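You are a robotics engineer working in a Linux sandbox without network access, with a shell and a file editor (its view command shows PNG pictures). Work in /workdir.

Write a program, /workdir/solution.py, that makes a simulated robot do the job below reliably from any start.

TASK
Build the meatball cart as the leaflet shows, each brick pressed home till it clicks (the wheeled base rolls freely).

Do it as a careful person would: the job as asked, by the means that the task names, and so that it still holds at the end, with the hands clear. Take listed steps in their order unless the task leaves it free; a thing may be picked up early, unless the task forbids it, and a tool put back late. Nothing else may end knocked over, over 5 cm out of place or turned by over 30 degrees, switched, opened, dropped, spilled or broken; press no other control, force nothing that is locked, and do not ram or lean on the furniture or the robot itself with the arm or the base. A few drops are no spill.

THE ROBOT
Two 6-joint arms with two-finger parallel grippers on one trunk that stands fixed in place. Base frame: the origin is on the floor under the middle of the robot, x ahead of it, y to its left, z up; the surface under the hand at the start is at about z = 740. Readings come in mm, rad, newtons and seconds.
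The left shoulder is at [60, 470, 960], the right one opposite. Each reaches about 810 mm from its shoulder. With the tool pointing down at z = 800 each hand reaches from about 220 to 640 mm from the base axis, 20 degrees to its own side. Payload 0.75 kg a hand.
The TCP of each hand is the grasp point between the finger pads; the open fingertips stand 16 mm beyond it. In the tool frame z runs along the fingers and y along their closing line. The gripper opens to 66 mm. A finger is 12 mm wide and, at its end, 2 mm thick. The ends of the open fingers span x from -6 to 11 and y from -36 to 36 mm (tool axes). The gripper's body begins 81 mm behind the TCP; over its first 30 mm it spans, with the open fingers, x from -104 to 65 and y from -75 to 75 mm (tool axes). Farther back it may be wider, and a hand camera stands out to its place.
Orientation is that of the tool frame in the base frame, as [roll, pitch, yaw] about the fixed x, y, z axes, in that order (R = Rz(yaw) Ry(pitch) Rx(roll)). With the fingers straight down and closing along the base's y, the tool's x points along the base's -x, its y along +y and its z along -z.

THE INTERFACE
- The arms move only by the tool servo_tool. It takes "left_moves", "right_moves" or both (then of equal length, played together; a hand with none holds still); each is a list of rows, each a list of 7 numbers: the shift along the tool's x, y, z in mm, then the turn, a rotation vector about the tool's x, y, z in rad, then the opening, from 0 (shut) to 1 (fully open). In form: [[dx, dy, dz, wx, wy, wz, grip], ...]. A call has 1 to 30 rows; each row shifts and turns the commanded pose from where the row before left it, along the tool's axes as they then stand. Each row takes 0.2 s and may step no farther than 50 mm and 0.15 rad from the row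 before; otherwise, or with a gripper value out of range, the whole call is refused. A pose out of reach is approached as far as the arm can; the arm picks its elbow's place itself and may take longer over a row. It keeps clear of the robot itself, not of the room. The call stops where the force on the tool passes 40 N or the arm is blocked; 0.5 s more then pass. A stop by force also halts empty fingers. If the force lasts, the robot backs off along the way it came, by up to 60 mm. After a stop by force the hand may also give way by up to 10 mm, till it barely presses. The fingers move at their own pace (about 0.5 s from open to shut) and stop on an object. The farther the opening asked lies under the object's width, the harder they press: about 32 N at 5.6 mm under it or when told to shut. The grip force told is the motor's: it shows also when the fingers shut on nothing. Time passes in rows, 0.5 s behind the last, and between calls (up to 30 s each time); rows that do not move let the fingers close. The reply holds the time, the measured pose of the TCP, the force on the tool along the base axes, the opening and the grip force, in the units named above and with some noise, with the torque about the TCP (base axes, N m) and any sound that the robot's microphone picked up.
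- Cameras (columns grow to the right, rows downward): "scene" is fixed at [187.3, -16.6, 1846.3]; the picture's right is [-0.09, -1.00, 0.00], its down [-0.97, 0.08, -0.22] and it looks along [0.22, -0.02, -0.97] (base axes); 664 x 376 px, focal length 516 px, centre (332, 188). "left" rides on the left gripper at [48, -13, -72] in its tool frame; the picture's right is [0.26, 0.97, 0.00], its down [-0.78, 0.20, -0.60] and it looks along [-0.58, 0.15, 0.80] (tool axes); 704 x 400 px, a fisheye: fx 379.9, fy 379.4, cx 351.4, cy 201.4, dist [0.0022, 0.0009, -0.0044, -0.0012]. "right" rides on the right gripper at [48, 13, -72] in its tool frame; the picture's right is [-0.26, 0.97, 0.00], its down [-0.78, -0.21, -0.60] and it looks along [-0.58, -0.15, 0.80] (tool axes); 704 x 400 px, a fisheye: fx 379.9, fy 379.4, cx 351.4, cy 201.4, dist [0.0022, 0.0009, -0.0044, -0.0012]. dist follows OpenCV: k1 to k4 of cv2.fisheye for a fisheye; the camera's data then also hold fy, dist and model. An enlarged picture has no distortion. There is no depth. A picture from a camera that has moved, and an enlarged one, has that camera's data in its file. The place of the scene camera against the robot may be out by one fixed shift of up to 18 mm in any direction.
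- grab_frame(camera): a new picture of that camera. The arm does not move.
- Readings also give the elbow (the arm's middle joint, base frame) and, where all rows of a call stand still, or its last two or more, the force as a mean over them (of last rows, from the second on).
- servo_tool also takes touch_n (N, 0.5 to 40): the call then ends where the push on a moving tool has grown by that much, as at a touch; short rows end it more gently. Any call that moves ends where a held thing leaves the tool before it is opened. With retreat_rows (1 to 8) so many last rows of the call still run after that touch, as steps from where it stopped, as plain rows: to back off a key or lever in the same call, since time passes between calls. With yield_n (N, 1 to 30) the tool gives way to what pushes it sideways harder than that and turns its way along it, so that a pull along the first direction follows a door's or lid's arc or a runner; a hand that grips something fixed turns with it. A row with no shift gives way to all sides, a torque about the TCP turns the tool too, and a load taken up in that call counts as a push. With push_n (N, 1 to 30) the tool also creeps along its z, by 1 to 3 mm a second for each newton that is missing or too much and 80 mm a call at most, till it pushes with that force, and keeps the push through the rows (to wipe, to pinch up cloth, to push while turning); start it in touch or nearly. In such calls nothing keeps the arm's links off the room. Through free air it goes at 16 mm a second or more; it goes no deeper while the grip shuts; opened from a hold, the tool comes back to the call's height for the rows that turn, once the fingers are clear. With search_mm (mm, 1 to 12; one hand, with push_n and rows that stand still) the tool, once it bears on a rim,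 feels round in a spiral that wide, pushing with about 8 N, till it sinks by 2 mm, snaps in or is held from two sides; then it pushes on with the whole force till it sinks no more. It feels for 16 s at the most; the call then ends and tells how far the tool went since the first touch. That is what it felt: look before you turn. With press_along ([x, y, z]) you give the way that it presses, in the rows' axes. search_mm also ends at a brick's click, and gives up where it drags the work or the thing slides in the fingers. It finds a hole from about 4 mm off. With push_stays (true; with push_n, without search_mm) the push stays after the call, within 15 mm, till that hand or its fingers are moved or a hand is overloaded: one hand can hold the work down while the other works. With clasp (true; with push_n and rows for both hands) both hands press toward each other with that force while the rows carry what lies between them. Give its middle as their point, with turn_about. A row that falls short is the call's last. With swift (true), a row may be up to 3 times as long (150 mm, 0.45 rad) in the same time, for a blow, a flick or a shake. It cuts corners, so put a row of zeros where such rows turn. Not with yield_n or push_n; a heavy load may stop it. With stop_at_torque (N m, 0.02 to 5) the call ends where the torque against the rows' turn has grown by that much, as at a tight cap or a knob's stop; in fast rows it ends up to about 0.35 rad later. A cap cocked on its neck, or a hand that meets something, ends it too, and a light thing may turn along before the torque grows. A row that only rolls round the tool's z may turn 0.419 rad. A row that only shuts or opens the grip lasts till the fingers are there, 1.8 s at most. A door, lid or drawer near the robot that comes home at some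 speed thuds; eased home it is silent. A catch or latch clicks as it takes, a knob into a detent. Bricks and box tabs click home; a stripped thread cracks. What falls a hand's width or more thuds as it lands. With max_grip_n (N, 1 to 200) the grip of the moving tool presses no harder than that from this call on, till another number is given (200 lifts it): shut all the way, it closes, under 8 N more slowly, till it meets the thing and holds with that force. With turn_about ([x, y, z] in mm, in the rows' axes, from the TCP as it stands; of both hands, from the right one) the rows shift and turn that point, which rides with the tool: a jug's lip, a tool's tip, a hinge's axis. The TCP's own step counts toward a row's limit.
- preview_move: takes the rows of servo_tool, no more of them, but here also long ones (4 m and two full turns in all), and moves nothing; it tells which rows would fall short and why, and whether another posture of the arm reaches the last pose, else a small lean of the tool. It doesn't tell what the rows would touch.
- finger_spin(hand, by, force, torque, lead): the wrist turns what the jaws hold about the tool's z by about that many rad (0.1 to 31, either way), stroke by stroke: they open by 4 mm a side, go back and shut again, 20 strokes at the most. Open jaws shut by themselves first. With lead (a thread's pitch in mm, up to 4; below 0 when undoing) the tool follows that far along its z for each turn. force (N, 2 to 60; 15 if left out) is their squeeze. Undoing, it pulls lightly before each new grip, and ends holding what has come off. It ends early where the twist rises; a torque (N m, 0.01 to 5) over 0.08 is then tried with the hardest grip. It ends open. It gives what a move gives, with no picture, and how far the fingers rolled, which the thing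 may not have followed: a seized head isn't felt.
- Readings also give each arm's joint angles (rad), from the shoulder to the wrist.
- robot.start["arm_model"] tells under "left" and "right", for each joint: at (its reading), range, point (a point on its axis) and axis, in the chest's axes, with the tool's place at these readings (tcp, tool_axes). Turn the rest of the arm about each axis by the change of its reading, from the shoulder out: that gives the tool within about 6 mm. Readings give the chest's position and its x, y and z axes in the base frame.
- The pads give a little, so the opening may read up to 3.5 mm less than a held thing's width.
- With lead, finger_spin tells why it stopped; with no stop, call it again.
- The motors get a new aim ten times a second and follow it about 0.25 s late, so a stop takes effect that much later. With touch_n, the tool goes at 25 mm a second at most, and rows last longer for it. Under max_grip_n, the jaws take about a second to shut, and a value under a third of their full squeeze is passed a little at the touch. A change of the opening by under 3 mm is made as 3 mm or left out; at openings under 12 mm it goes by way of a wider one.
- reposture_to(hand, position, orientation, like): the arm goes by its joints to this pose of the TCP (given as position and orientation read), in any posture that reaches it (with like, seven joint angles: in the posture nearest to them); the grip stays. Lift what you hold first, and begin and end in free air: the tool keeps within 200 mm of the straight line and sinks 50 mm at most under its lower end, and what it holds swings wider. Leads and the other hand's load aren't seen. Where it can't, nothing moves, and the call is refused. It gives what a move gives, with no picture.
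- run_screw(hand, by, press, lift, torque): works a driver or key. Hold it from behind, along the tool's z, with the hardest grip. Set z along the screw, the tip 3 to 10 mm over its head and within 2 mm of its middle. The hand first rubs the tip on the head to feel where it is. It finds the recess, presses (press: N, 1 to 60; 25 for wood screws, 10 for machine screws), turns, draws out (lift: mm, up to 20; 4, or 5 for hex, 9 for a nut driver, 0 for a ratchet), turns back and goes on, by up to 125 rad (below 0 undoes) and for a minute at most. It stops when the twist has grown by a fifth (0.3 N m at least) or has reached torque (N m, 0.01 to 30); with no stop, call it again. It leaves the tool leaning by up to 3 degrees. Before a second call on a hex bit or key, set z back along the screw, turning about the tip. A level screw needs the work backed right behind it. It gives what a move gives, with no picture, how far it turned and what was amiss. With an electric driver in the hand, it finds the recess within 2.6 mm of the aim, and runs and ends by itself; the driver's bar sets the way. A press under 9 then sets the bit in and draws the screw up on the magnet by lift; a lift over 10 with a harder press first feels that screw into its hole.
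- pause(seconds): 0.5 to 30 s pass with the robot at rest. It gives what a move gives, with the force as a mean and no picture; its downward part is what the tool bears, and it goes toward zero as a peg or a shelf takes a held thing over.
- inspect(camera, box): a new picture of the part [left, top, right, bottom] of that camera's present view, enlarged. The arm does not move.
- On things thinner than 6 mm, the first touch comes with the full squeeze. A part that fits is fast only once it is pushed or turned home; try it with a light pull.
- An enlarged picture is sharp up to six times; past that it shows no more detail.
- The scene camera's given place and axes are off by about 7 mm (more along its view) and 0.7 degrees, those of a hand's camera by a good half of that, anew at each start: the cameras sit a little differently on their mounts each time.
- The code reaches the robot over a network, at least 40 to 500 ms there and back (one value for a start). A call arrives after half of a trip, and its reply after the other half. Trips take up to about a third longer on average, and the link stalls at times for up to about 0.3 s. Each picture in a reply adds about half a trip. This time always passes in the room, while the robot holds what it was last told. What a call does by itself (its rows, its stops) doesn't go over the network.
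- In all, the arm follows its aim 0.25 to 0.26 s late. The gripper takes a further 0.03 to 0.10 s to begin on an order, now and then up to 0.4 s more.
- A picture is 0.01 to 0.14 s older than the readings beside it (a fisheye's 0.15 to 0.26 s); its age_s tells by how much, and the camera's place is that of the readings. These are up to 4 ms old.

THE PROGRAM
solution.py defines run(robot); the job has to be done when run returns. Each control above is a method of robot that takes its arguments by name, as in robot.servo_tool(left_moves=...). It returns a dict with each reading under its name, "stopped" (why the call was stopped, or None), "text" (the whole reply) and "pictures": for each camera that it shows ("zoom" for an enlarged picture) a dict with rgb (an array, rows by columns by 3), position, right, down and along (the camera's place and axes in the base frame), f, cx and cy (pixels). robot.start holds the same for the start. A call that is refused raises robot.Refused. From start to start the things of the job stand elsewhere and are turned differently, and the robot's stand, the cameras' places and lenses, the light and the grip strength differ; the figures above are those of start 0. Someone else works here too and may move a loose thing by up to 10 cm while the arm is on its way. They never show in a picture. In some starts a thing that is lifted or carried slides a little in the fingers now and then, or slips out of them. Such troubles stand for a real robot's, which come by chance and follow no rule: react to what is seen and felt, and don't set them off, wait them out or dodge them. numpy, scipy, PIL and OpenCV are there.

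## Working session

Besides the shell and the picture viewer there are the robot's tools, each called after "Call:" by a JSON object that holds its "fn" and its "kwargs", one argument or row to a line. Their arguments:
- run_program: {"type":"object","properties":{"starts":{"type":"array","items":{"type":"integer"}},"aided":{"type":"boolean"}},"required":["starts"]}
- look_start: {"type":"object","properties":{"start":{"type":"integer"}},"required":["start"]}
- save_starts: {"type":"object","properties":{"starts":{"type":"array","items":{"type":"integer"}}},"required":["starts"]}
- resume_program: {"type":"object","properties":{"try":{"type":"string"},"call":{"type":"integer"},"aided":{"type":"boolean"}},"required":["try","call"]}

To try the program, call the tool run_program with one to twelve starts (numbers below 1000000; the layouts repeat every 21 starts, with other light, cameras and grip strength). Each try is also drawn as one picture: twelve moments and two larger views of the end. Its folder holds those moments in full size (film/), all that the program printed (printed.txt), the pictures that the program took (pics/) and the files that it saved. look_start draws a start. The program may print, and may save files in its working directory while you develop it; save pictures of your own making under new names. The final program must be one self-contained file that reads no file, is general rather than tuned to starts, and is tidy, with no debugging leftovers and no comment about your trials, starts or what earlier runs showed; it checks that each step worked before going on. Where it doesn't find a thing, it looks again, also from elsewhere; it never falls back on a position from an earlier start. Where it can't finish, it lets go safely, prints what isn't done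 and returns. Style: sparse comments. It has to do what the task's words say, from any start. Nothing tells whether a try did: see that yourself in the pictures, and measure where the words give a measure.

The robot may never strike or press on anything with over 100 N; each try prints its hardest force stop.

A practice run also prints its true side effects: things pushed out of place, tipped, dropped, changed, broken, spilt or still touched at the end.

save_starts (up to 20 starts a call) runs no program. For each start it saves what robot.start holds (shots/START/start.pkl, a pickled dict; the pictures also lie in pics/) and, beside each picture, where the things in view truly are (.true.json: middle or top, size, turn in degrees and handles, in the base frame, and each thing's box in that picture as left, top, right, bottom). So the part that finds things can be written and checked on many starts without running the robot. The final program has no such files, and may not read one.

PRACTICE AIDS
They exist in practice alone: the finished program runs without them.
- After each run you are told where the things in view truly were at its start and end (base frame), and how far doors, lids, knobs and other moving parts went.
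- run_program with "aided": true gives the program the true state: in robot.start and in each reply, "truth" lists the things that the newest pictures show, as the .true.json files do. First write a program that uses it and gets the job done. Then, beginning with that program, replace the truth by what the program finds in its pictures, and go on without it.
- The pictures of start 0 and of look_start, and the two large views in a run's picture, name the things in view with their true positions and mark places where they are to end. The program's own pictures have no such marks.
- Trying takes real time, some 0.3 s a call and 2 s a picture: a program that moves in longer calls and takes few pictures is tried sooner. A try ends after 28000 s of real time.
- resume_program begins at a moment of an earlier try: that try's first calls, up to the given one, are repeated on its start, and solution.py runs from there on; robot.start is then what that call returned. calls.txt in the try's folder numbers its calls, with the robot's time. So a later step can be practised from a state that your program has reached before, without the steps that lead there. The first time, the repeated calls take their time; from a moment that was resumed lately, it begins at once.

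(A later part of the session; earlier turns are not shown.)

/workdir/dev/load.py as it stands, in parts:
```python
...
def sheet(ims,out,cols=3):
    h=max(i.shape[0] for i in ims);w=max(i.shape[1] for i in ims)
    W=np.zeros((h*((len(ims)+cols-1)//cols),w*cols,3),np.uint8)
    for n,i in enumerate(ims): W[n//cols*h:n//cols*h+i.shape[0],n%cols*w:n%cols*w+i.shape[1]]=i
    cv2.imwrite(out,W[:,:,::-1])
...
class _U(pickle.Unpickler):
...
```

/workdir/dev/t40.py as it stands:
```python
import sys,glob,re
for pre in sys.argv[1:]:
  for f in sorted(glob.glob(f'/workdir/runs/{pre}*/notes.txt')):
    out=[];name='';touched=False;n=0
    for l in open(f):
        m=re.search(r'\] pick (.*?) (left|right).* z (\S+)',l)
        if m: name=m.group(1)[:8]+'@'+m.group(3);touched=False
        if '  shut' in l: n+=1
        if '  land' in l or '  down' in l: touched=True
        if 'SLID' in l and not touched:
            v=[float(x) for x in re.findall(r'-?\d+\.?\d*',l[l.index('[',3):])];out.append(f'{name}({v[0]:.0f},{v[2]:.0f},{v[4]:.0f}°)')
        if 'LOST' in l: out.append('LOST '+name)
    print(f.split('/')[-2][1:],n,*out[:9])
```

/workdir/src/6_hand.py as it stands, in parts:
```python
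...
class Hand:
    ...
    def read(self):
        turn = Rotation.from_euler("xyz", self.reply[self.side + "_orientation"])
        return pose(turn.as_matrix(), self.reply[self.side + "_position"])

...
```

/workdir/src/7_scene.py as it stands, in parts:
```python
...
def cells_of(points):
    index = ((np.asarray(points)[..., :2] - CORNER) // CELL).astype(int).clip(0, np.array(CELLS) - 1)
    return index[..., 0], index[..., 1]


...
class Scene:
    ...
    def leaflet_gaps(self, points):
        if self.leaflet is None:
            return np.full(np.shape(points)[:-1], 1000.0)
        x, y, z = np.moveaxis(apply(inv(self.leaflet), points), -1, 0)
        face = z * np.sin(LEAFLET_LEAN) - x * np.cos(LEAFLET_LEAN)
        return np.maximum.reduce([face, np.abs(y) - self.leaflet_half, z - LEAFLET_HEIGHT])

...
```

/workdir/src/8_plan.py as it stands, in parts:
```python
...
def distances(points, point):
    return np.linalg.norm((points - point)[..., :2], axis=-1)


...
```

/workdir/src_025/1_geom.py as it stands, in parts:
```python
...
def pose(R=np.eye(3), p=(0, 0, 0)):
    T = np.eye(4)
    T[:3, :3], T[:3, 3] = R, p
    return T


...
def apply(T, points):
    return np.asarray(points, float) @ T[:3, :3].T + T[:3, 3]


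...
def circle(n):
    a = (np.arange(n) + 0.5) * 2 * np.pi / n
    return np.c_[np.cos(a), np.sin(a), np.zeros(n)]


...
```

```bash
cd /workdir; cat src/1_geom.py src/2_shapes.py
```

```text
"""Builds the meatball cart of the leaflet from the loose bricks on the table."""
import contextlib
import copy
import functools
import itertools

import cv2
import numpy as np
from scipy.linalg import block_diag
from scipy.optimize import linear_sum_assignment
from scipy.spatial import ConvexHull
from scipy.spatial.transform import Rotation

EX, EY, EZ = np.eye(3)


# ---------------------------------------------------------------- poses

def rot(vector):
    return cv2.Rodrigues(np.asarray(vector, float))[0]


def rotvec(R):
    return Rotation.from_matrix(R).as_rotvec()


def pose(R=np.eye(3), p=(0, 0, 0)):
    T = np.eye(4)
    T[:3, :3], T[:3, 3] = R, p
    return T


def shift(x=0.0, y=0.0, z=0.0):
    return pose(p=(x, y, z))


def flat(x, y, z, yaw):
    return pose(rot(EZ * yaw), (x, y, z))


def inv(T):
    return pose(T[:3, :3].T, -T[:3, :3].T @ T[:3, 3])


def apply(T, points):
    return np.asarray(points, float) @ T[:3, :3].T + T[:3, 3]


def twist(T):
    return np.r_[T[:3, 3], rotvec(T[:3, :3])]


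def from_twist(v):
    return pose(rot(v[3:]), v[:3])


def yaw_of(T):
    return np.arctan2(T[1, 0] - T[0, 1], T[0, 0] + T[1, 1])


def tilt_of(T):
    return np.arccos(np.clip(T[2, 2], -1, 1))


def unit(v):
    return v / (np.linalg.norm(v, axis=-1, keepdims=True) + 1e-12)


def wrap(angle, period=2 * np.pi):
    return (angle + period / 2) % period - period / 2


def box_corners(x0, x1, y0, y1, z0, z1):
    return np.array(list(itertools.product((x0, x1), (y0, y1), (z0, z1))), float)


def circle(n):
    a = (np.arange(n) + 0.5) * 2 * np.pi / n
    return np.c_[np.cos(a), np.sin(a), np.zeros(n)]


def gap_between(A, B):
    """The shift and the turn from pose A to pose B, in the base's axes."""
    return np.r_[B[:3, 3] - A[:3, 3], rotvec(B[:3, :3] @ A[:3, :3].T)]


def between(A, B, t):
    gap = gap_between(A, B) * t
    return pose(rot(gap[3:]) @ A[:3, :3], A[:3, 3] + gap[:3])


def apart(A, B):
    return np.hypot(*(A[:2, 3] - B[:2, 3]))


def both_axes(R):
    return np.kron(np.eye(2), R)


# ---------------------------------------------------------------- the parts

PITCH, BRICK, PLATE, PLAY = 16.0, 19.2, 6.4, 0.2
STUD_R, HOLE_R, STUD_H = 4.7, 2.75, 4.3
DECK, WHEEL_R, AXLE = 31.6, 14.5, 49.0
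EDGE, HOLE, RIM, FOOT = range(4)


class Shape:
    """Convex solids and upright cylinders, with samples along their edges."""

    def __init__(self):
        self.hulls, self.planes = [], []
        self.cylinders = np.zeros((0, 5))
        self.points, self.tangents = np.zeros((0, 3)), np.zeros((0, 3))
        self.kinds = np.zeros(0, int)

    def add_edge(self, points, tangents, kind=EDGE):
        self.points = np.vstack([self.points, points])
        self.tangents = np.vstack([self.tangents, np.broadcast_to(tangents, np.shape(points))])
        self.kinds = np.r_[self.kinds, np.broadcast_to(kind, len(points))]

    def add_line(self, a, b, kind=EDGE):
        a, b = np.array(a, float), np.array(b, float)
        n = max(2, int(np.linalg.norm(b - a) / 1.6))
        self.add_edge(a + np.outer((np.arange(n) + 1) / (n + 1), b - a), unit(b - a), kind)

    def add_ring(self, centre, radius, kind, n=12):
        self.add_edge(centre + radius * circle(n), np.cross(EZ, circle(n)), kind)

    def add_hull(self, corners):
        self.hulls.append(np.array(corners, float))
        self.planes.append(np.unique(ConvexHull(corners).equations.round(5), axis=0))

    def add_prism(self, outline, half_width):
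        """A convex outline of (x, z) points, drawn out along y."""
        self.add_hull([(x, y, z) for x, z in outline for y in (-half_width, half_width)])
        floor = min(z for _, z in outline)
        for (x0, z0), (x1, z1) in zip(outline, outline[1:] + outline[:1]):
            if abs(x0) == outline[1][0]:
                self.add_line((x0, -half_width, z0), (x0, half_width, z0), FOOT if z0 == floor else EDGE)
            for y in (-half_width, half_width):
                self.add_line((x0, y, z0), (x1, y, z1), FOOT if z0 == z1 == floor else EDGE)

    def add_stud(self, x, y, z):
        self.cylinders = np.vstack([self.cylinders, (x, y, STUD_R, z, z + STUD_H)])
        self.add_ring((x, y, z + STUD_H), HOLE_R, HOLE)
        self.add_ring((x, y, z + STUD_H), STUD_R, RIM)

    def add_shape(self, other, T):
        for corners in other.hulls:
            self.add_hull(apply(T, corners))
        c = other.cylinders.copy()
        c[:, :2] = c[:, :2] @ T[:2, :2].T + T[:2, 3]
        c[:, 3:] += T[2, 3]
        self.cylinders = np.vstack([self.cylinders, c])
        self.add_edge(apply(T, other.points), other.tangents @ T[:3, :3].T, other.kinds)

    def hides(self, eye, points, grow=-0.12):
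        """Which points lie behind the solids, as seen from the eye."""
        ray = points - eye
        hidden = np.zeros(len(points), bool)
        with np.errstate(divide="ignore", invalid="ignore"):
            for planes in self.planes:
                slope = ray @ planes[:, :3].T
                t = (grow - planes[:, :3] @ eye - planes[:, 3]) / np.where(slope == 0, 1e-12, slope)
                enter = np.where(slope < 0, t, 0).max(1)
                hidden |= enter < np.where(slope >= 0, t, 1).min(1).clip(max=1)
            if len(self.cylinders):
                c, ray = self.cylinders, ray[~hidden]
                off = eye[:2] - c[:, :2]
                a = (ray[:, :2] ** 2).sum(1)[:, None]
                b = ray[:, :2] @ off.T
                root = np.sqrt(b * b - a * ((off ** 2).sum(1) - (c[:, 2] + grow) ** 2))
                t0, t1 = (c[:, 3] - grow - eye[2]) / ray[:, 2:], (c[:, 4] + grow - eye[2]) / ray[:, 2:]
                enter = np.maximum((-b - root) / a, np.minimum(t0, t1)).clip(min=0)
                leave = np.minimum((-b + root) / a, np.maximum(t0, t1)).clip(max=1)
                hidden[~hidden] = (enter < leave).any(1)
        return hidden

    def edges(self, eye):
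        """The edge samples that face the eye, with the flanks of round bodies."""
        points, tangents, kinds = [self.points], [self.tangents], [self.kinds]
        for x, y, r, z0, z1 in self.cylinders[self.cylinders[:, 2] > STUD_R + 1]:
            d = eye[:2] - (x, y)
            if np.linalg.norm(d) > r + 1:
                z = np.linspace(z0 + 1, z1 - 1, 11)
                for side in (-1, 1):
                    a = np.arctan2(d[1], d[0]) + side * np.arccos(r / np.linalg.norm(d))
                    points.append(np.outer(z, EZ) + (x + r * np.cos(a), y + r * np.sin(a), 0))
                    tangents.append(np.tile(EZ, (len(z), 1)))
                    kinds.append(np.full(len(z), EDGE))
        points, tangents, kinds = np.vstack(points), np.vstack(tangents), np.concatenate(kinds)
        seen = ~self.hides(eye, points)
        return points[seen], tangents[seen], kinds[seen]

    def lying(self, W):
        """A copy whose foot is what lies lowest at a pose."""
        shape, heights = copy.copy(self), self.points @ W[2, :3]
        shape.kinds = np.where(self.kinds % FOOT > 0, self.kinds, np.where(heights < heights.min() + 1.5, FOOT, EDGE))
        return shape

    def solids(self):
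        ring = circle(20)
        return self.hulls + [np.vstack([ring * r + (x, y, z) for z in (z0, z1)]) for x, y, r, z0, z1 in self.cylinders]


def placed_blocks(blocks, T):
    """Blocks are rounded posts: x, y, yaw, two half sizes, corner radius, top."""
    blocks = np.array(blocks, float)
    blocks[:, :2] = blocks[:, :2] @ T[:2, :2].T + T[:2, 3]
    blocks[:, 2] += yaw_of(T)
    blocks[:, 6] += T[2, 3]
    return blocks


def block_gaps(points, blocks):
    """The distance of every point from every block."""
    x, y, yaw, a, b, r, top = blocks.T
    dx, dy = points[:, :1] - x, points[:, 1:2] - y
    u = np.abs(dx * np.cos(yaw) + dy * np.sin(yaw)) - a + r
    v = np.abs(dy * np.cos(yaw) - dx * np.sin(yaw)) - b + r
    side = np.hypot(u.clip(min=0), v.clip(min=0)) + np.maximum(u, v).clip(max=0) - r
    above = points[:, 2:] - top
    return np.hypot(side.clip(min=0), above.clip(min=0)) + np.maximum(side, above).clip(max=0)


class Kind:
    """A sort of part; its frame lies in the middle of its underside, x along nx."""

    def __init__(self, name, colour, form, nx, ny, height):
        self.name, self.colour, self.form = name, colour, form
        self.nx, self.ny, self.height = nx, ny, height
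        self.half = a, b = np.array([nx, ny]) * PITCH / 2 - PLAY
        self.period = np.pi * (2 if form == "slope" else 1 if nx != ny else 1 / 2 if nx > 1 else 1 / 8)
        self.turns = np.array([-2, 0, 2]) / np.hypot(a, b)
        self.shape = shape = Shape()
        self.blocks = [(0, 0, 0, a, b, 0, height)]
        if form == "round":
            shape.cylinders = np.array([(0, 0, a, 0, height)])
            shape.add_ring((0, 0, height), a, EDGE, 24 * nx)
            shape.add_ring((0, 0, 0), a, FOOT, 24 * nx)
            self.blocks = [(0, 0, 0, a, a, a, height)]
            self.turns = np.arange(-4, 5) * np.pi / 18 if nx > 1 else np.zeros(1)
        elif form == "slope":
            shape.add_prism([(-a, 0), (a, 0), (a, 3.8), (-8, height), (-a, height)], b)
        else:
            low = height - PLATE if form == "base" else 0
            shape.add_prism([(-a, low), (a, low), (a, height), (-a, height)], b)
        if form == "base":
            tyre = WHEEL_R * circle(16)[:, [0, 2, 1]]
            for x, side in itertools.product((-AXLE, AXLE), (-1, 1)):
                shape.add_hull(np.vstack([tyre + (x, side * y, WHEEL_R) for y in (33, 45)]))
                self.blocks.append((x, side * 39, 0, WHEEL_R, 6, 0, 2 * WHEEL_R))
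        self.bulk = shape.solids()
        sole = [np.linspace(-h, h, int(h / 5) + 2) for h in (a, 45 if form == "base" else b)]
        self.sole = np.vstack([circle(12) * a, 0 * EZ]) if form == "round" else np.array(list(itertools.product(*sole, [0])))
        self.studs = [((i - (nx - 1) / 2) * PITCH, (j - (ny - 1) / 2) * PITCH)
                      for i in range(1 if form == "slope" else nx) for j in range(ny)]
        for x, y in self.studs:
            shape.add_stud(x, y, height)
            self.blocks.append((x, y, 0, STUD_R, STUD_R, STUD_R, height + STUD_H))

    def corners(self):
        return np.vstack(self.shape.solids())

    def resting(self, R):
        """The part's pose when it is turned so and lies with its middle over the origin."""
        points = self.corners @ R.T
        return pose(R, -np.r_[(points.min(0) + points.max(0))[:2] / 2, points[:, 2].min()])

    def sides(self, angle=np.pi / 2):
        """Its poses when tipped by an angle, to each side that makes a difference."""
        yaws = np.arange(0, self.period - 0.01, np.pi / 8 if self.form == "round" else np.pi / 2)
        return [self.resting(rot(EY * angle) @ rot(EZ * yaw)) for yaw in yaws]

    def joined(self, kind, T):
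        """This assembly with one more part."""
        whole = copy.deepcopy(self)
        whole.name, whole.colour = "cart", "any"
        whole.height = max(self.height, T[2, 3] + kind.height)
        blocks, shape = placed_blocks(kind.blocks, T), whole.shape
        bare = (block_gaps(shape.points, blocks[:1])[:, 0] > 1) | (shape.points[:, 2] < T[2, 3] + 1) | (shape.kinds % FOOT == 0)
        shape.points, shape.tangents, shape.kinds = shape.points[bare], shape.tangents[bare], shape.kinds[bare]
        shape.add_shape(kind.shape, T)
        whole.bulk = [*self.bulk, *(apply(T, corners) for corners in kind.bulk)]
        whole.blocks = np.vstack([self.blocks, blocks])
        return whole


BASE = Kind("wheeled base", "dark", "base", 8, 4, DECK)
BLUE = Kind("blue 2x4 brick", "blue", "box", 4, 2, BRICK)
BAR = Kind("white 1x4 brick", "white", "box", 4, 1, BRICK)
GREEN = Kind("green round brick", "green", "round", 2, 2, BRICK)
COUNTER = Kind("yellow 3x4 plate", "yellow", "box", 4, 3, PLATE)
GREY = Kind("grey round brick", "grey", "round", 2, 2, BRICK)
LID = Kind("black 2x2 plate", "dark", "box", 2, 2, PLATE)
BOWLS = Kind("white round brick", "white", "round", 2, 2, BRICK)
ORANGE = Kind("orange 2x2 brick", "orange", "box", 2, 2, BRICK)
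CHILLI = Kind("red 1x1 round brick", "red", "round", 1, 1, BRICK)
SOY = Kind("brown 1x1 round brick", "brown", "round", 1, 1, BRICK)
WINDOW = Kind("window frame", "white", "box", 4, 1, 2 * BRICK)
ROOF = Kind("red 2x8 plate", "red", "box", 8, 2, PLATE)
RIDGE = Kind("white 2x2 brick", "white", "box", 2, 2, BRICK)
SLOPE = Kind("red sloped brick", "red", "slope", 3, 2, BRICK)
LAMP = Kind("yellow round brick", "yellow", "round", 2, 2, BRICK)


def seat(along, across, plates, quarter_turns=0):
    """A part's pose on the base: its middle in studs from the corner stud, its level in plates."""
    return flat((along - 3.5) * PITCH, (across - 1.5) * PITCH, DECK + plates * PLATE, quarter_turns * np.pi / 2)


# The leaflet: step, part, place.
LEAFLET = [
    (2, BLUE, seat(0.5, 1.5, 0, 1)), (2, BLUE, seat(6.5, 1.5, 0, 1)),
    (3, BAR, seat(3.5, 0, 0)), (3, GREEN, seat(3.5, 2.5, 0)),
    (4, COUNTER, seat(1, 1.5, 3, 1)), (4, COUNTER, seat(6, 1.5, 3, 1)),
    (5, GREY, seat(3.5, 2.5, 3)), (5, LID, seat(3.5, 2.5, 6)),
    (6, BOWLS, seat(5.5, 0.5, 4)), (6, ORANGE, seat(1.5, 1.5, 4)),
    (7, CHILLI, seat(2, 0, 4)), (7, SOY, seat(5, 3, 4)),
    (8, WINDOW, seat(0, 1.5, 4, 1)), (8, WINDOW, seat(7, 1.5, 4, 1)),
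    (9, ROOF, seat(3.5, 1.5, 10)),
    (10, RIDGE, seat(3.5, 1.5, 11)), (10, SLOPE, seat(1, 1.5, 11, 2)), (10, SLOPE, seat(6, 1.5, 11)),
    (11, LAMP, seat(3.5, 1.5, 14)),
]
STOCK = [BASE] + [kind for _, kind, _ in LEAFLET]
KINDS = list(dict.fromkeys(STOCK))


@functools.cache
def cart_with(count):
    """The cart when so many of the leaflet's parts are on it."""
    return cart_with(count - 1).joined(*LEAFLET[count - 1][1:]) if count else BASE
```

```bash
cd /workdir; cat dev/t36.py; cat dev/res.sh; cat dev/sol_full.py; ls tries 2>/dev/null | tail -20; ls
```

```text
import sys,glob,re,collections
num=lambda s:[float(x) for x in re.findall(r'-?\d+\.?\d*',s)]
S=collections.defaultdict(lambda:[[],[]])
for pre in sys.argv[1:]:
  for f in sorted(glob.glob(f'/workdir/runs/{pre}*/notes.txt')):
    if '027_start10' in f: continue
    L=open(f).read().split('\n');name=None
    for i,l in enumerate(L):
        m=re.search('mount (.*) gate',l)
        if m: name=m.group(1)[:12]
        if '  land' in l:
            nxt=next((x for x in L[i+1:] if re.search('  land|DONE|TROUBLE',x)),'')
            v=num(l[l.index('[',3):]);S[name]['DONE' in nxt].append(v[2])
for k,(bad,good) in S.items(): print(k.ljust(12),'in',' '.join(f'{z:.1f}' for z in sorted(good)),'| not',' '.join(f'{z:.1f}' for z in sorted(bad)[:14]))
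#!/bin/bash
# res.sh [run call]
if [ -n "$1" ]; then sed "s/^RESUME=None/RESUME=('$1',$2)/" /workdir/dev/sol_full.py > /workdir/solution.py; else cp /workdir/dev/sol_full.py /workdir/solution.py; fi
python3 -c "exec(open('/workdir/solution.py').read())"
exec(open('/workdir/dev/load.py').read())
RESUME=None
real_run=run
def hook(J,x): pass
#HOOK
def run(robot):
    try: main(Counted(robot))
    finally: save_trace(robot)
def main(robot):
    if not RESUME: return real_run(robot)
    J,x=restore(robot,*RESUME)
    try:
        hook(J,x)
        once=[1];count=J.built+1
        if 'place' in x: J.persist(lambda:J.mount(x['hand'],x['cart'],x['place']) if once and once.pop() else J.add(count))
        J.assemble()
    except Stuck as e: print('Stopping',e)
    J.persist(J.retire);J.report()
dev
mont.py
pics
runs
shots
solution.py
src
src_025
start0
```

```bash
cd /workdir; ls runs | tail -22; python3 dev/t36.py 028 029 | cut -c1-330; python3 dev/t40.py 025 026 027 028 029 | cut -c1-220 | tail -50
```

```text
025_start8
026_start8
027_start1
027_start10
027_start4
027_start6
027_start7
027_start9
028_start1
028_start10
028_start11
028_start6
028_start7
028_start9
029_start1
029_start12
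029_start13
029_start14
029_start15
029_start16
029_start6
029_start9
blue 2x4 bri in 2.7 2.9 2.9 3.0 3.0 3.0 3.1 3.1 3.1 3.2 3.3 3.3 3.4 3.4 3.4 3.4 3.4 3.4 3.4 3.4 3.4 3.5 3.8 4.0 4.3 4.3 4.4 4.4 | not 3.1 3.2 3.5 3.5 3.6 3.6 3.7 3.8 3.8 3.8 3.8 3.9 3.9 3.9
white 1x4 br in 2.8 2.9 3.0 3.0 3.2 3.2 3.2 3.5 3.5 3.5 3.5 3.5 3.6 4.3 | not 4.3 4.5 4.5
green round  in 2.1 2.7 2.9 2.9 2.9 3.0 3.1 3.1 3.1 3.1 3.2 4.0 | not 3.5 3.5 3.6 3.7 4.1
yellow 3x4 p in 2.1 2.8 2.9 3.0 3.2 3.2 3.2 3.3 3.3 3.3 3.4 3.5 3.6 3.6 3.6 3.8 3.8 3.8 3.9 3.9 4.0 4.0 4.2 7.2 | not 3.5 3.6 3.7 3.8 3.9 4.0 4.0 4.0 4.1 4.1 4.2 4.2 4.2 4.4
grey round b in 3.2 3.3 3.3 3.3 3.4 3.4 3.6 3.6 3.7 3.7 3.8 | not 5.8 6.0 6.1
black 2x2 pl in 2.4 2.7 2.8 2.8 2.8 2.9 2.9 3.0 3.1 3.7 3.9 | not 3.6 3.8 3.8 4.1
white round  in 2.8 2.9 3.0 3.0 3.0 3.1 3.2 3.2 3.2 3.2 3.7 | not 3.9
orange 2x2 b in 2.9 2.9 3.1 3.2 3.2 3.4 3.4 3.5 3.6 3.7 4.4 | not 6.4
red 1x1 roun in 2.1 2.5 2.6 2.7 2.7 2.7 2.8 2.9 2.9 3.1 3.3 | not 2.5 3.3 3.7 3.7 3.8 3.9 4.0 4.1 4.2 4.3 4.5 5.4
brown 1x1 ro in 1.4 2.1 2.2 2.2 2.4 2.4 2.4 2.6 2.7 2.9 3.7 | not 2.6 3.5 4.0 4.0 4.2 4.4
window frame in 2.1 2.3 2.3 2.5 2.6 2.8 2.8 2.8 3.0 3.0 3.0 3.0 3.1 3.1 3.2 3.2 3.2 3.2 3.3 3.5 3.5 | not 3.2 3.5 3.7 3.7 3.8 3.9 3.9 4.0 4.0
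red 2x8 plat in 2.3 2.6 3.0 3.0 3.0 3.0 3.1 3.4 3.6 3.7 | not 3.8
white 2x2 br in 3.1 3.1 3.2 3.2 3.2 3.3 3.4 3.4 3.5 3.6 | not 4.2 4.4 4.5
red sloped b in 2.6 3.4 3.5 3.6 3.6 3.7 3.7 3.8 3.8 3.8 3.9 3.9 4.0 4.1 4.3 4.4 4.4 | not 4.4 4.6 4.7 5.0 5.0 5.1 5.3 5.4 5.9
yellow round in 2.3 2.5 2.6 2.7 2.9 3.1 3.2 3.4 | not 
25_start0 29 wheeled @24.6(-3,-2,-0°) brown 1x@9.7(-1,1,1°) brown 1x@9.7(-1,1,4°) red slop@6.2(-0,-1,4°)
25_start1 6
25_start3 32 wheeled @24.6(-3,-0,0°) black 2x@1.4(1,4,1°) brown 1x@6.2(-1,1,2°) LOST red 2x8 @0.8 red slop@6.2(-2,-0,-4°) red slop@6.2(-1,-1,-3°)
25_start4 16 wheeled @24.6(0,5,0°)
25_start5 31 white 1x@9.7(-0,2,-0°) yellow 3@0.8(-0,3,-2°) brown 1x@9.7(0,3,-2°) brown 1x@9.7(-0,1,4°) red slop@6.2(-0,-2,4°) red slop@6.2(-0,-1,-3°)
25_start6 5 wheeled @35.5(1,1,-2°)
25_start7 0
25_start8 27 red slop@6.2(0,-1,5°) red slop@6.2(-0,-1,4°)
26_start8 0
27_start1 26 black 2x@0.8(-0,3,-0°) brown 1x@6.2(-2,2,1°) brown 1x@6.2(1,2,-0°)
27_start10 42 yellow 3@1.4(0,-1,11°) red slop@6.2(1,-1,1°) red slop@6.2(0,-1,6°) red slop@6.2(1,-1,6°) red slop@6.2(-7,-1,5°)
27_start4 34 LOST wheeled @24.6 grey rou@6.2(-2,-2,-1°) window f@28.9(-0,5,-0°) red slop@6.2(1,3,6°)
27_start6 21 red slop@6.2(-2,3,-5°) blue 2x4@9.7(0,2,8°)
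27_start7 16 grey rou@6.2(-0,-0,4°)
27_start9 0
28_start1 7
28_start10 31 red 1x1 @9.7(-2,2,-0°) red slop@6.2(-2,-0,4°)
28_start11 32 red 1x1 @6.2(-2,2,1°) brown 1x@9.7(-1,-0,3°) brown 1x@12.7(-1,2,5°)
28_start6 16 blue 2x4@9.7(1,2,8°)
28_start7 30 blue 2x4@22.6(-2,-1,-1°) brown 1x@6.2(-2,2,2°) red slop@6.2(0,-2,4°) red slop@6.2(1,-1,-1°)
28_start9 30 red slop@6.2(0,-1,7°)
29_start1 30 white 1x@9.7(-0,3,0°) green ro@9.7(-0,2,-0°) brown 1x@6.2(-1,1,2°) window f@28.9(0,6,-0°) red slop@6.2(-2,0,-3°) red slop@6.2(-2,-1,-3°)
29_start12 35 brown 1x@9.7(-3,4,-3°) red slop@6.2(-1,-1,4°)
29_start13 28 red slop@6.2(1,-1,2°)
29_start14 31 wheeled @24.6(3,0,0°) red slop@6.2(-1,-0,5°)
29_start15 9
29_start16 33 red 1x1 @6.2(-2,2,2°) brown 1x@6.2(-2,2,1°) brown 1x@9.7(-2,2,2°) brown 1x@9.7(-1,2,2°) red slop@6.2(-0,-0,6°) red slop@6.2(1,-0,-3°)
29_start6 30 LOST wheeled @35.5 blue 2x4@9.7(0,2,8°) red 1x1 @9.7(0,-0,-2°) brown 1x@9.7(-1,1,3°) window f@28.9(-0,4,-0°) LOST window f@28.9
29_start9 28 red slop@6.2(1,-1,1°)
```

```bash
cd /workdir; for r in 027 028 029; do for f in runs/${r}_*/notes.txt; do awk -v f=$(echo $f | cut -d/ -f2) '/mount/{n=$3" "$4} /  hard/&&!/CLICK/{sub(/^ *[0-9]* */,""); print f, n, $0}' $f; done; done | cut -c1-110 | head -60; echo; grep -h "  thumb" runs/029*/notes.txt | cut -c1-130 | head -50
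```

```text
027_start10 white 1x4 [3043]   hard [-2.26  0.51 -3.02] 37.8 
027_start4 yellow 3x4 [332]   hard [-1.19  0.47  1.16] 36.5 
027_start7 yellow 3x4 [266]   hard [-4.13  0.31 -0.56] 36.2 
027_start7 yellow 3x4 [365]   hard [-3.31 -0.57 -0.78] 35.4 
028_start10 yellow 3x4 [234]   hard [-3.45  0.17 -0.53] 36.8 
028_start10 yellow 3x4 [286]   hard [-2.75  0.71 -0.64] 35.5 
028_start11 yellow 3x4 [274]   hard [ 3.66 -0.37 -3.42] 22.6 
028_start11 yellow 3x4 [326]   hard [ 6.73  0.02 -3.55] 25.3 
028_start9 yellow 3x4 [262]   hard [-4.17 -0.   -0.53] 37.4 
028_start9 yellow 3x4 [322]   hard [-2.39 -0.13 -0.51] 36.7 
028_start9 window frame [592]   hard [-7.4   0.08 -7.59] 11.4 
029_start13 yellow 3x4 [276]   hard [-2.33  2.29 -1.05] 37.1 
029_start13 yellow 3x4 [324]   hard [-2.52  0.17 -1.73] 27.2 
029_start13 red sloped [643]   hard [-0.95  0.55  0.09] 35.7 
029_start14 black 2x2 [449]   hard [-0.39  0.77 -0.38] 36.8 
029_start16 yellow 3x4 [320]   hard [ 2.6  -0.01 -0.31] 35.3 
029_start16 red 2x8 [680]   hard [ 6.36 -0.49 -7.12] 22.8 
029_start6 yellow 3x4 [291]   hard [ 4.49 -0.79 -2.  ] 35.2 
029_start9 yellow 3x4 [272]   hard [-4.8  -0.37 -2.37] 27.3 
029_start9 yellow 3x4 [311]   hard [-4.51 -0.36 -7.48] 27.6 

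[243]   thumb [-40.    0.   57.2] [-0.71  0.43 -0.76] [ 7.9  1.9 39.8] 
[295]   thumb [40.   0.  57.2] [-0.12  0.36 -1.19] [ 0.2  0.1 38.8] 
[656]   thumb [  0.   0. 102.] [ 0.21  0.29 -0.74] [ 1.9  0.  19.5] CLICK
[310]   thumb [-40.    0.   57.2] [-0.75  1.36 -0.23] [ 1.8  0.8 37.5] 
[363]   thumb [40.   0.  57.2] [-0.14 -0.14  0.21] [ 0.5 -0.9  1.5] 
[288]   thumb [-40.    0.   57.2] [-1.01  1.06 -0.98] [ 7.1  2.  33. ] CLICK
[336]   thumb [40.   0.  57.2] [-0.3   0.34 -1.16] [ 5.8  0.4 31.6] CLICK
[657]   thumb [-26.   -0.  121.2] [0.5  0.23 0.26] [0.9 0.1 1.3] 
[671]   thumb [-26.   -0.  121.2] [-1.05  0.06 -0.11] [0.8 0.3 1.7] 
[684]   thumb [-26.   -0.  121.2] [-0.58  0.14 -0.27] [-0.1  0.4  1.5] 
[311]   thumb [-40.    0.   57.2] [ 0.2  -0.02  0.67] [ 5.2  0.6 36.2] 
[361]   thumb [40.   0.  57.2] [-0.04  0.79  0.35] [ 6.3 -0.9 36.3] 
[460]   thumb [ 0.  16.  76.4] [-0.82 -0.23 -0.02] [ 7.4 -0.6 18.1] CLICK
[269]   thumb [-40.    0.   57.2] [-0.11 -0.37 -0.52] [ 3.8  0.2 39.3] 
[334]   thumb [40.   0.  57.2] [-1.76 -0.4  -0.72] [ 8.4 -2.1 38.7] CLICK
[302]   thumb [-40.    0.   57.2] [0.31 0.4  1.15] [ 2.7  0.1 28. ] CLICK
[360]   thumb [40.   0.  57.2] [1.52 0.65 0.71] [ 2.6 -0.2  1.1] 
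[285]   thumb [-40.    0.   57.2] [ 0.2   1.09 -0.3 ] [ 7.3  1.9 37.4] 
[322]   thumb [40.   0.  57.2] [-0.72  1.11 -0.58] [-0.3 -0.5 25.2] CLICK
```

```bash
cd /workdir; grep -n "LOST\|SLID" runs/029_start6/notes.txt | cut -c1-150; cat dev/nn.sh; bash dev/nn.sh 029_start6 672 722 'look|  at ' | cut -c1-190 | head -50; grep -h "pick window" runs/02[5-9]*/notes.txt | cut -c1-120 | awk '{print $(NF-2)}' | sort | uniq -c
```

```text
39:[72] LOST wheeled base 0.0 [558.   319.6  819.41]
88:[145]   SLID [ 0.4  -0.03  1.88 -0.04  7.54  0.1 ]
381:[548]   SLID [ 0.1   0.08 -0.35  0.19 -1.71 -0.01]
434:[616]   SLID [-0.61  0.34  1.28  0.26  2.68 -0.02]
489:[688]   SLID [-0.02  0.    4.05 -0.04 -0.14 -0.15]
498:[699] LOST window frame 0.0 [438.09 372.92 852.85]
#!/bin/bash
# nn.sh run from to [drop]
awk -F'[][]' -v a=$2 -v b=$3 '$2>=a && $2<=b' /workdir/runs/$1/notes.txt | grep -v -E "${4:-xxxx}" | sed -E 's/ +/ /g; s/\[ /[/g; s/ \]/]/g; s/([0-9]\.[0-9])[0-9]+/\1/g; s/\.([] ])/\1/g; s/ (brick|plate)//; s/^\[([0-9]+)\]/\1/' | cut -c1-115
672 down [-1.0 -0.7 -0.0 -0.3 -0.0 -0.1] [-7.4 -10.5 6.2]
676 pick window frame left [460 100] cost 3 tilt -0.0 off 0 z 28.9 open 29.6 
684 shut 14.4 27.8
686 held 0.6 106 [-0.2 0.0 -0.1 -0.5 0.0 0.0] | slid 0.6 
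686 mount window frame gate 19.2 [1 0 0] roll 1.1
688 held 0.4 66 [0.3 -0.7 0.0 -1.1 -0.3 -0.2] | slid 0.6 [-0.0 0 4.0 -0.0 -0.1 -0.1]
688 SLID [-0.0 0 4.0 -0.0 -0.1 -0.1]
690 held 0.7 110 [-0.0 -0.0 0 -0.0 0.1 -0.0] | slid 0.7 
697 held 0.7 108 [-0.0 -0.0 0.0 -0.0 0.1 -0.0] | slid 0.7 
697 thread [2.7 -1.3 13.3 0.1 -0.1 -0.3] [-9 2 2]
699 heard thud
699 TROUBLE stopped in row 5 (left hand): the held thing left the tool; the commanded pose is now the measured one
699 LOST window frame 0.0 [438.0 372.9 852.8]
700 heard thud
704 FALLEN 0.4 89 [526 394 859] 3.0
706 FALLEN 0.5 121 [506 434 855] 2.1
706 pick window frame left [506 434] cost 24 tilt 1.6 off 0 z 19.5 open 29.6 ASTRAY
708 weak 0.1 0.2 26
708 TROUBLE the window frame was not where it had been
710 weak 0.1 0.2 24
710 gone: window frame [506 434] 710
712 FALLEN 0.5 128 [517 421 851] 1.5
712 pick window frame left [517 420] cost 12 tilt 0.6 off 0 z 25.4 open 29.6 ASTRAY
714 TROUBLE the window frame was not where it had been
716 weak 0.5 0.2 61
718 weak 0.3 0.2 53
720 weak 0.2 0.2 46
722 FALLEN 0.3 66 [530 381 846] 1.5
     23 25.4
     39 28.9
     19 open
```

```bash
cd /workdir; cat dev/load.py; cat dev/t38.py; ls dev; ls runs/029_start6 | head -30
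```

```text
import glob,os,pickle,time,json
import numpy as np
np.set_printoptions(precision=2,suppress=True,linewidth=200)
TRACE=[];CALLS=[0]
np.set_printoptions(legacy='1.25')
def note(*a):
    with open('notes.txt','a') as f: print(f'[{CALLS[0]}]',*a,file=f)
def trace(what,*a):
    if what=='call': return CALLS[0]
    if what=='track': a=(a[0],a[1].name if a[1].name!='cart' else len(a[1].bulk)-5,*a[2:-1],[(None if n==0 else [k.name for k in KINDS if k.shape is s][:1],T) for n,(s,T) in enumerate(a[-1])])
    if what=='shots': a=([(h.side,p.call,p.q,p.opening,h.fingers) for h,p in a[0]],)
    TRACE.append((what,CALLS[0],*a))
for _f in sorted(glob.glob(globals().get('SRC','/workdir/src')+'/*.py')):
    exec(compile(open(_f).read(),_f,'exec'),globals())
class Counted:
    def __init__(s,robot): s._r=robot;s.start=robot.start;s.Refused=robot.Refused
    def __getattr__(s,n):
        f=getattr(s._r,n)
        def call(*a,**k):
            if CALLS[0]>1500: raise KeyError('budget')
            CALLS[0]+=1;r=f(*a,**k)
            if n!='inspect': TRACE.append(('reply',CALLS[0],n,{a:b for a,b in r.items() if a not in('pictures','text')}))
            if r.get('heard'): note('heard',r['heard'])
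            return r
        return call
def save_trace(robot): pickle.dump(dict(trace=TRACE,start={k:v for k,v in robot.start.items() if k!='pictures'}),open('trace.pkl','wb'))
def load_pic(run,call):
    calls=[int(l.split()[0]) for l in open(run+'/calls.txt') if 'inspect' in l]
    f=sorted(glob.glob(run+'/pics/*_zoom.png'),key=lambda f:int(os.path.basename(f).split('_')[0]))[calls.index(call)]
    d=json.load(open(f[:-3]+'json'));d['rgb']=cv2.imread(f)[:,:,::-1]
    p=Picture(d);p.call=call;return p
def overlay(pic,items,scale=1.0,crop=None):
    im=pic.rgb.copy()
    if scale!=1: im=cv2.resize(im,None,fx=scale,fy=scale,interpolation=cv2.INTER_CUBIC)
    for it in items:
        shape,T=it[:2]; bl=it[2] if len(it)>2 else ()
        P,t,k=visible_edges(pic,shape,T,bl)
        for (u,v),kk in zip(pic.project(apply(T,P)),k):
            cv2.circle(im,(int(((u+.5)*scale-.5)*16),int(((v+.5)*scale-.5)*16)),14,[(0,255,0),(255,0,255),(0,255,255),(255,255,0)][kk],-1,cv2.LINE_AA,4)
    return im
def sheet(ims,out,cols=3):
    h=max(i.shape[0] for i in ims);w=max(i.shape[1] for i in ims)
    W=np.zeros((h*((len(ims)+cols-1)//cols),w*cols,3),np.uint8)
    for n,i in enumerate(ims): W[n//cols*h:n//cols*h+i.shape[0],n%cols*w:n%cols*w+i.shape[1]]=i
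    cv2.imwrite(out,W[:,:,::-1])
NAMES={'dark grey wheeled base':BASE,'blue two-by-four brick':BLUE,'white one-by-four brick':BAR,'light green round brick':GREEN,'yellow three-by-four building plate':COUNTER,'grey round brick':GREY,'black two-by-two building plate':LID,'orange two-by-two brick':ORANGE,'white round brick':BOWLS,'red round brick':CHILLI,'brown round brick':SOY,'white one-by-four window frame':WINDOW,'red two-by-eight building plate':ROOF,'red two-by-three sloped brick':SLOPE}
def truth(start):
    seen={}
    for c in ['scene','left','right']:
        for t in json.load(open(f'/workdir/shots/{start}/pics/000_{c}.true.json'))['things']: seen[(t['name'],tuple(t['centre']))]=t
    return [(NAMES[t['name']],flat(*t['centre'][:2],740,np.radians(t['yaw']))) for t in seen.values()]

BYNAME={k.name:k for k in KINDS}
cart_at=cart_with
def kind_of(x): return BYNAME[x] if isinstance(x,str) else cart_at(x)
def load_trace(run): return pickle.load(open(run+'/trace.pkl','rb'))['trace']
DEG=np.array([1,1,1,57.3,57.3,57.3])
import io
def _globals(): return {id(k):k.name for k in KINDS}
class _P(pickle.Pickler):
    def persistent_id(s,o):
        if isinstance(o,Counted): return 'robot'
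        if isinstance(o,Kind): return o.name if id(o) in _G else str(len(o.bulk)-5)
class _U(pickle.Unpickler):
    def persistent_load(s,i): return s.robot if i=='robot' else cart_with(int(i)) if i.isdigit() else BYNAME[i]
    def find_class(s,m,n): return globals()[n] if n in('Job','Hand','Arm','Scene','Planner','Part','Kind','Shape','Seat','Move','Grasp','Picture') else super().find_class(m,n)
_G=_globals()
def checkpoint(job,extra=None):
    import sys,types
    mod=sys.modules.setdefault('ck',types.ModuleType('ck'))
    for n in('Job','Hand','Arm','Scene','Planner','Part','Kind','Shape','Seat','Move','Grasp','Picture'):
        c=globals()[n];c.__module__='ck';setattr(mod,n,c)
    with open(f'ck_{CALLS[0]}.pkl','wb') as f: _P(f).dump((job,{k:v for k,v in (extra or {}).items() if k!='self'}))
def restore(robot,run,call):
    u=_U(open(sorted(glob.glob(f'/workdir/runs/{run}*'))[0]+f'/ck_{call}.pkl','rb'));u.robot=robot;CALLS[0]=call
    return u.load()
exec(open('/workdir/dev/load.py').read())
class R: pass
import random
rng=np.random.default_rng(0);bad=n=0
for d in sorted(glob.glob('/workdir/runs/028*')):
    for f in sorted(glob.glob(d+'/ck_*'))[::5]:
        u=_U(open(f,'rb'));u.robot=R();J,x=u.load()
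        P=J.planner
        for h in J.hands:
            h.load=None
            poses=[J.lookout(h,p) for p in (PARK,SURVEY[-1],SURVEY[-3],SECOND_LOOKS[0],SECOND_LOOKS[-1])]
            for part in J.scene.parts[::3]:
                ms=[m for m in P.takes(part) if m.hand is h] if part.kind.name!='cart' else []
                for m in ms[-1:]+ms[:1]:
                    X=part.pose@m.grasp.pose;poses.append(shift(z=J.rise_over(part,X))@X)
            for _ in range(6):
                a,b=(poses[i] for i in rng.choice(len(poses),2,replace=False))
                T=h.arm.chain(h.arm.joints(a))[0];h.reply=dict(h.reply)
                h.reply[h.side+'_position']=T[:3,3];h.reply[h.side+'_orientation']=Rotation.from_matrix(T[:3,:3]).as_euler('xyz');h.reply[h.side+'_opening']=45
                n+=1
                try: J.scene.route(h,b,14)
                except Trouble: bad+=1;print(f[-22:],h.side,h.arm.polar(a),h.arm.polar(b))
print(bad,n)
__pycache__
build.py
clk.py
ed.py
load.py
n.sh
nn.sh
rel.py
rep.py
res.sh
show.py
sol_bounce.py
sol_full.py
steps.py
sum.py
t1.py
t10.py
t11.py
t12.py
t13.py
t14.py
t15.py
t16.py
t17.py
t18.py
t19.py
t2.py
t20.py
t21.py
t22.py
t23.py
t24.py
t25.py
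t26.py
t27.py
t28.py
t29.py
t3.py
t30.py
t31.py
t32.py
t33.py
t34.py
t35.py
t36.py
t37.py
t38.py
t39.py
t4.py
t40.py
t5.py
t6.py
t7.py
t8.py
t9.py
xhand.py
xlib.py
calls.txt
ck_118.pkl
ck_134.pkl
ck_158.pkl
ck_173.pkl
ck_201.pkl
ck_219.pkl
ck_240.pkl
ck_256.pkl
ck_277.pkl
ck_305.pkl
ck_334.pkl
ck_363.pkl
ck_387.pkl
ck_403.pkl
ck_424.pkl
ck_451.pkl
ck_474.pkl
ck_489.pkl
ck_495.pkl
ck_523.pkl
ck_548.pkl
ck_587.pkl
ck_607.pkl
ck_634.pkl
ck_640.pkl
ck_661.pkl
ck_686.pkl
ck_97.pkl
film
```

```bash
cd /workdir; cat > dev/t41.py <<'E'
exec(open('/workdir/dev/load.py').read())
class R: pass
ims=[]
for d in sorted(glob.glob('/workdir/runs/02[89]*')):
    f=min(glob.glob(d+'/ck_*'),key=lambda f:int(f.split('_')[-1][:-4]))
    u=_U(open(f,'rb'));u.robot=R();J,x=u.load()
    S,P=J.scene,J.planner
    p=P.site[:3,3];ij=np.argwhere(S.inset>0)*CELL+CORNER
    print(d[-11:],'site',p[:2].round(),'inset',round(float(S.inset[cells_of(p)])),'leaf',round(float(S.leaflet_gaps(p))),'table',ij.min(0),ij.max(0),P.builder.side,'r',round(float(distances(p,P.builder.arm.shoulder))))
    im=np.dstack([(S.inset>0)*110]*3).astype(np.uint8);im=cv2.resize(im,None,fx=2,fy=2,interpolation=0)
    def px(p): return (int((p[1]-CORNER[1])/CELL*2),int((p[0]-CORNER[0])/CELL*2))
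    for part in S.parts: cv2.circle(im,px(part.pose[:3,3]),int(np.hypot(*part.kind.half)/2.5),(255,255,0) if part.kind.form!='base' else (255,0,0),1)
    for h in J.hands: cv2.circle(im,px(h.arm.shoulder),int(485/2.5),(0,200,255),1)
    cv2.line(im,px(apply(S.leaflet,(0,-S.leaflet_half,0))),px(apply(S.leaflet,(0,S.leaflet_half,0))),(255,255,255),2)
    ims.append(im[:380,80:720][::-1,::-1][::1,::1])
sheet([cv2.resize(i,None,fx=.6,fy=.6,interpolation=cv2.INTER_AREA) for i in ims[-12:]],'/tmp/s.png',3)
E
python3 dev/t41.py
```

```text
/028_start1 site [440. 580.] inset 145 leaf 285 table [ 225. -575.] [930. 720.] left r 396
028_start10 site [430. 390.] inset 140 leaf 279 table [ 270. -770.] [980. 525.] left r 379
028_start11 site [450. 530.] inset 150 leaf 290 table [ 270. -625.] [980. 675.] left r 394
/028_start6 site [480. 380.] inset 100 leaf 303 table [ 325. -820.] [1035.  475.] left r 430
/028_start7 site [400. 260.] inset 185 leaf 289 table [ 220. -670.] [930. 630.] left r 400
/028_start9 site [480. 550.] inset 130 leaf 288 table [ 175. -630.] [880. 675.] left r 428
/029_start1 site [440. 580.] inset 145 leaf 285 table [ 225. -575.] [930. 720.] left r 396
029_start12 site [440. 390.] inset 95 leaf 375 table [ 275. -815.] [980. 485.] left r 388
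029_start13 site [460. 530.] inset 150 leaf 202 table [ 170. -625.] [875. 675.] left r 405
029_start14 site [450. 410.] inset 125 leaf 271 table [ 230. -770.] [935. 530.] left r 394
029_start15 site [480. 380.] inset 150 leaf 215 table [ 225. -775.] [925. 525.] left r 430
029_start16 site [470. 450.] inset 200 leaf 274 table [ 275. -625.] [980. 675.] left r 410
/029_start6 site [480. 380.] inset 100 leaf 303 table [ 325. -825.] [1035.  475.] left r 430
/029_start9 site [480. 550.] inset 130 leaf 290 table [ 170. -630.] [880. 675.] left r 428
```

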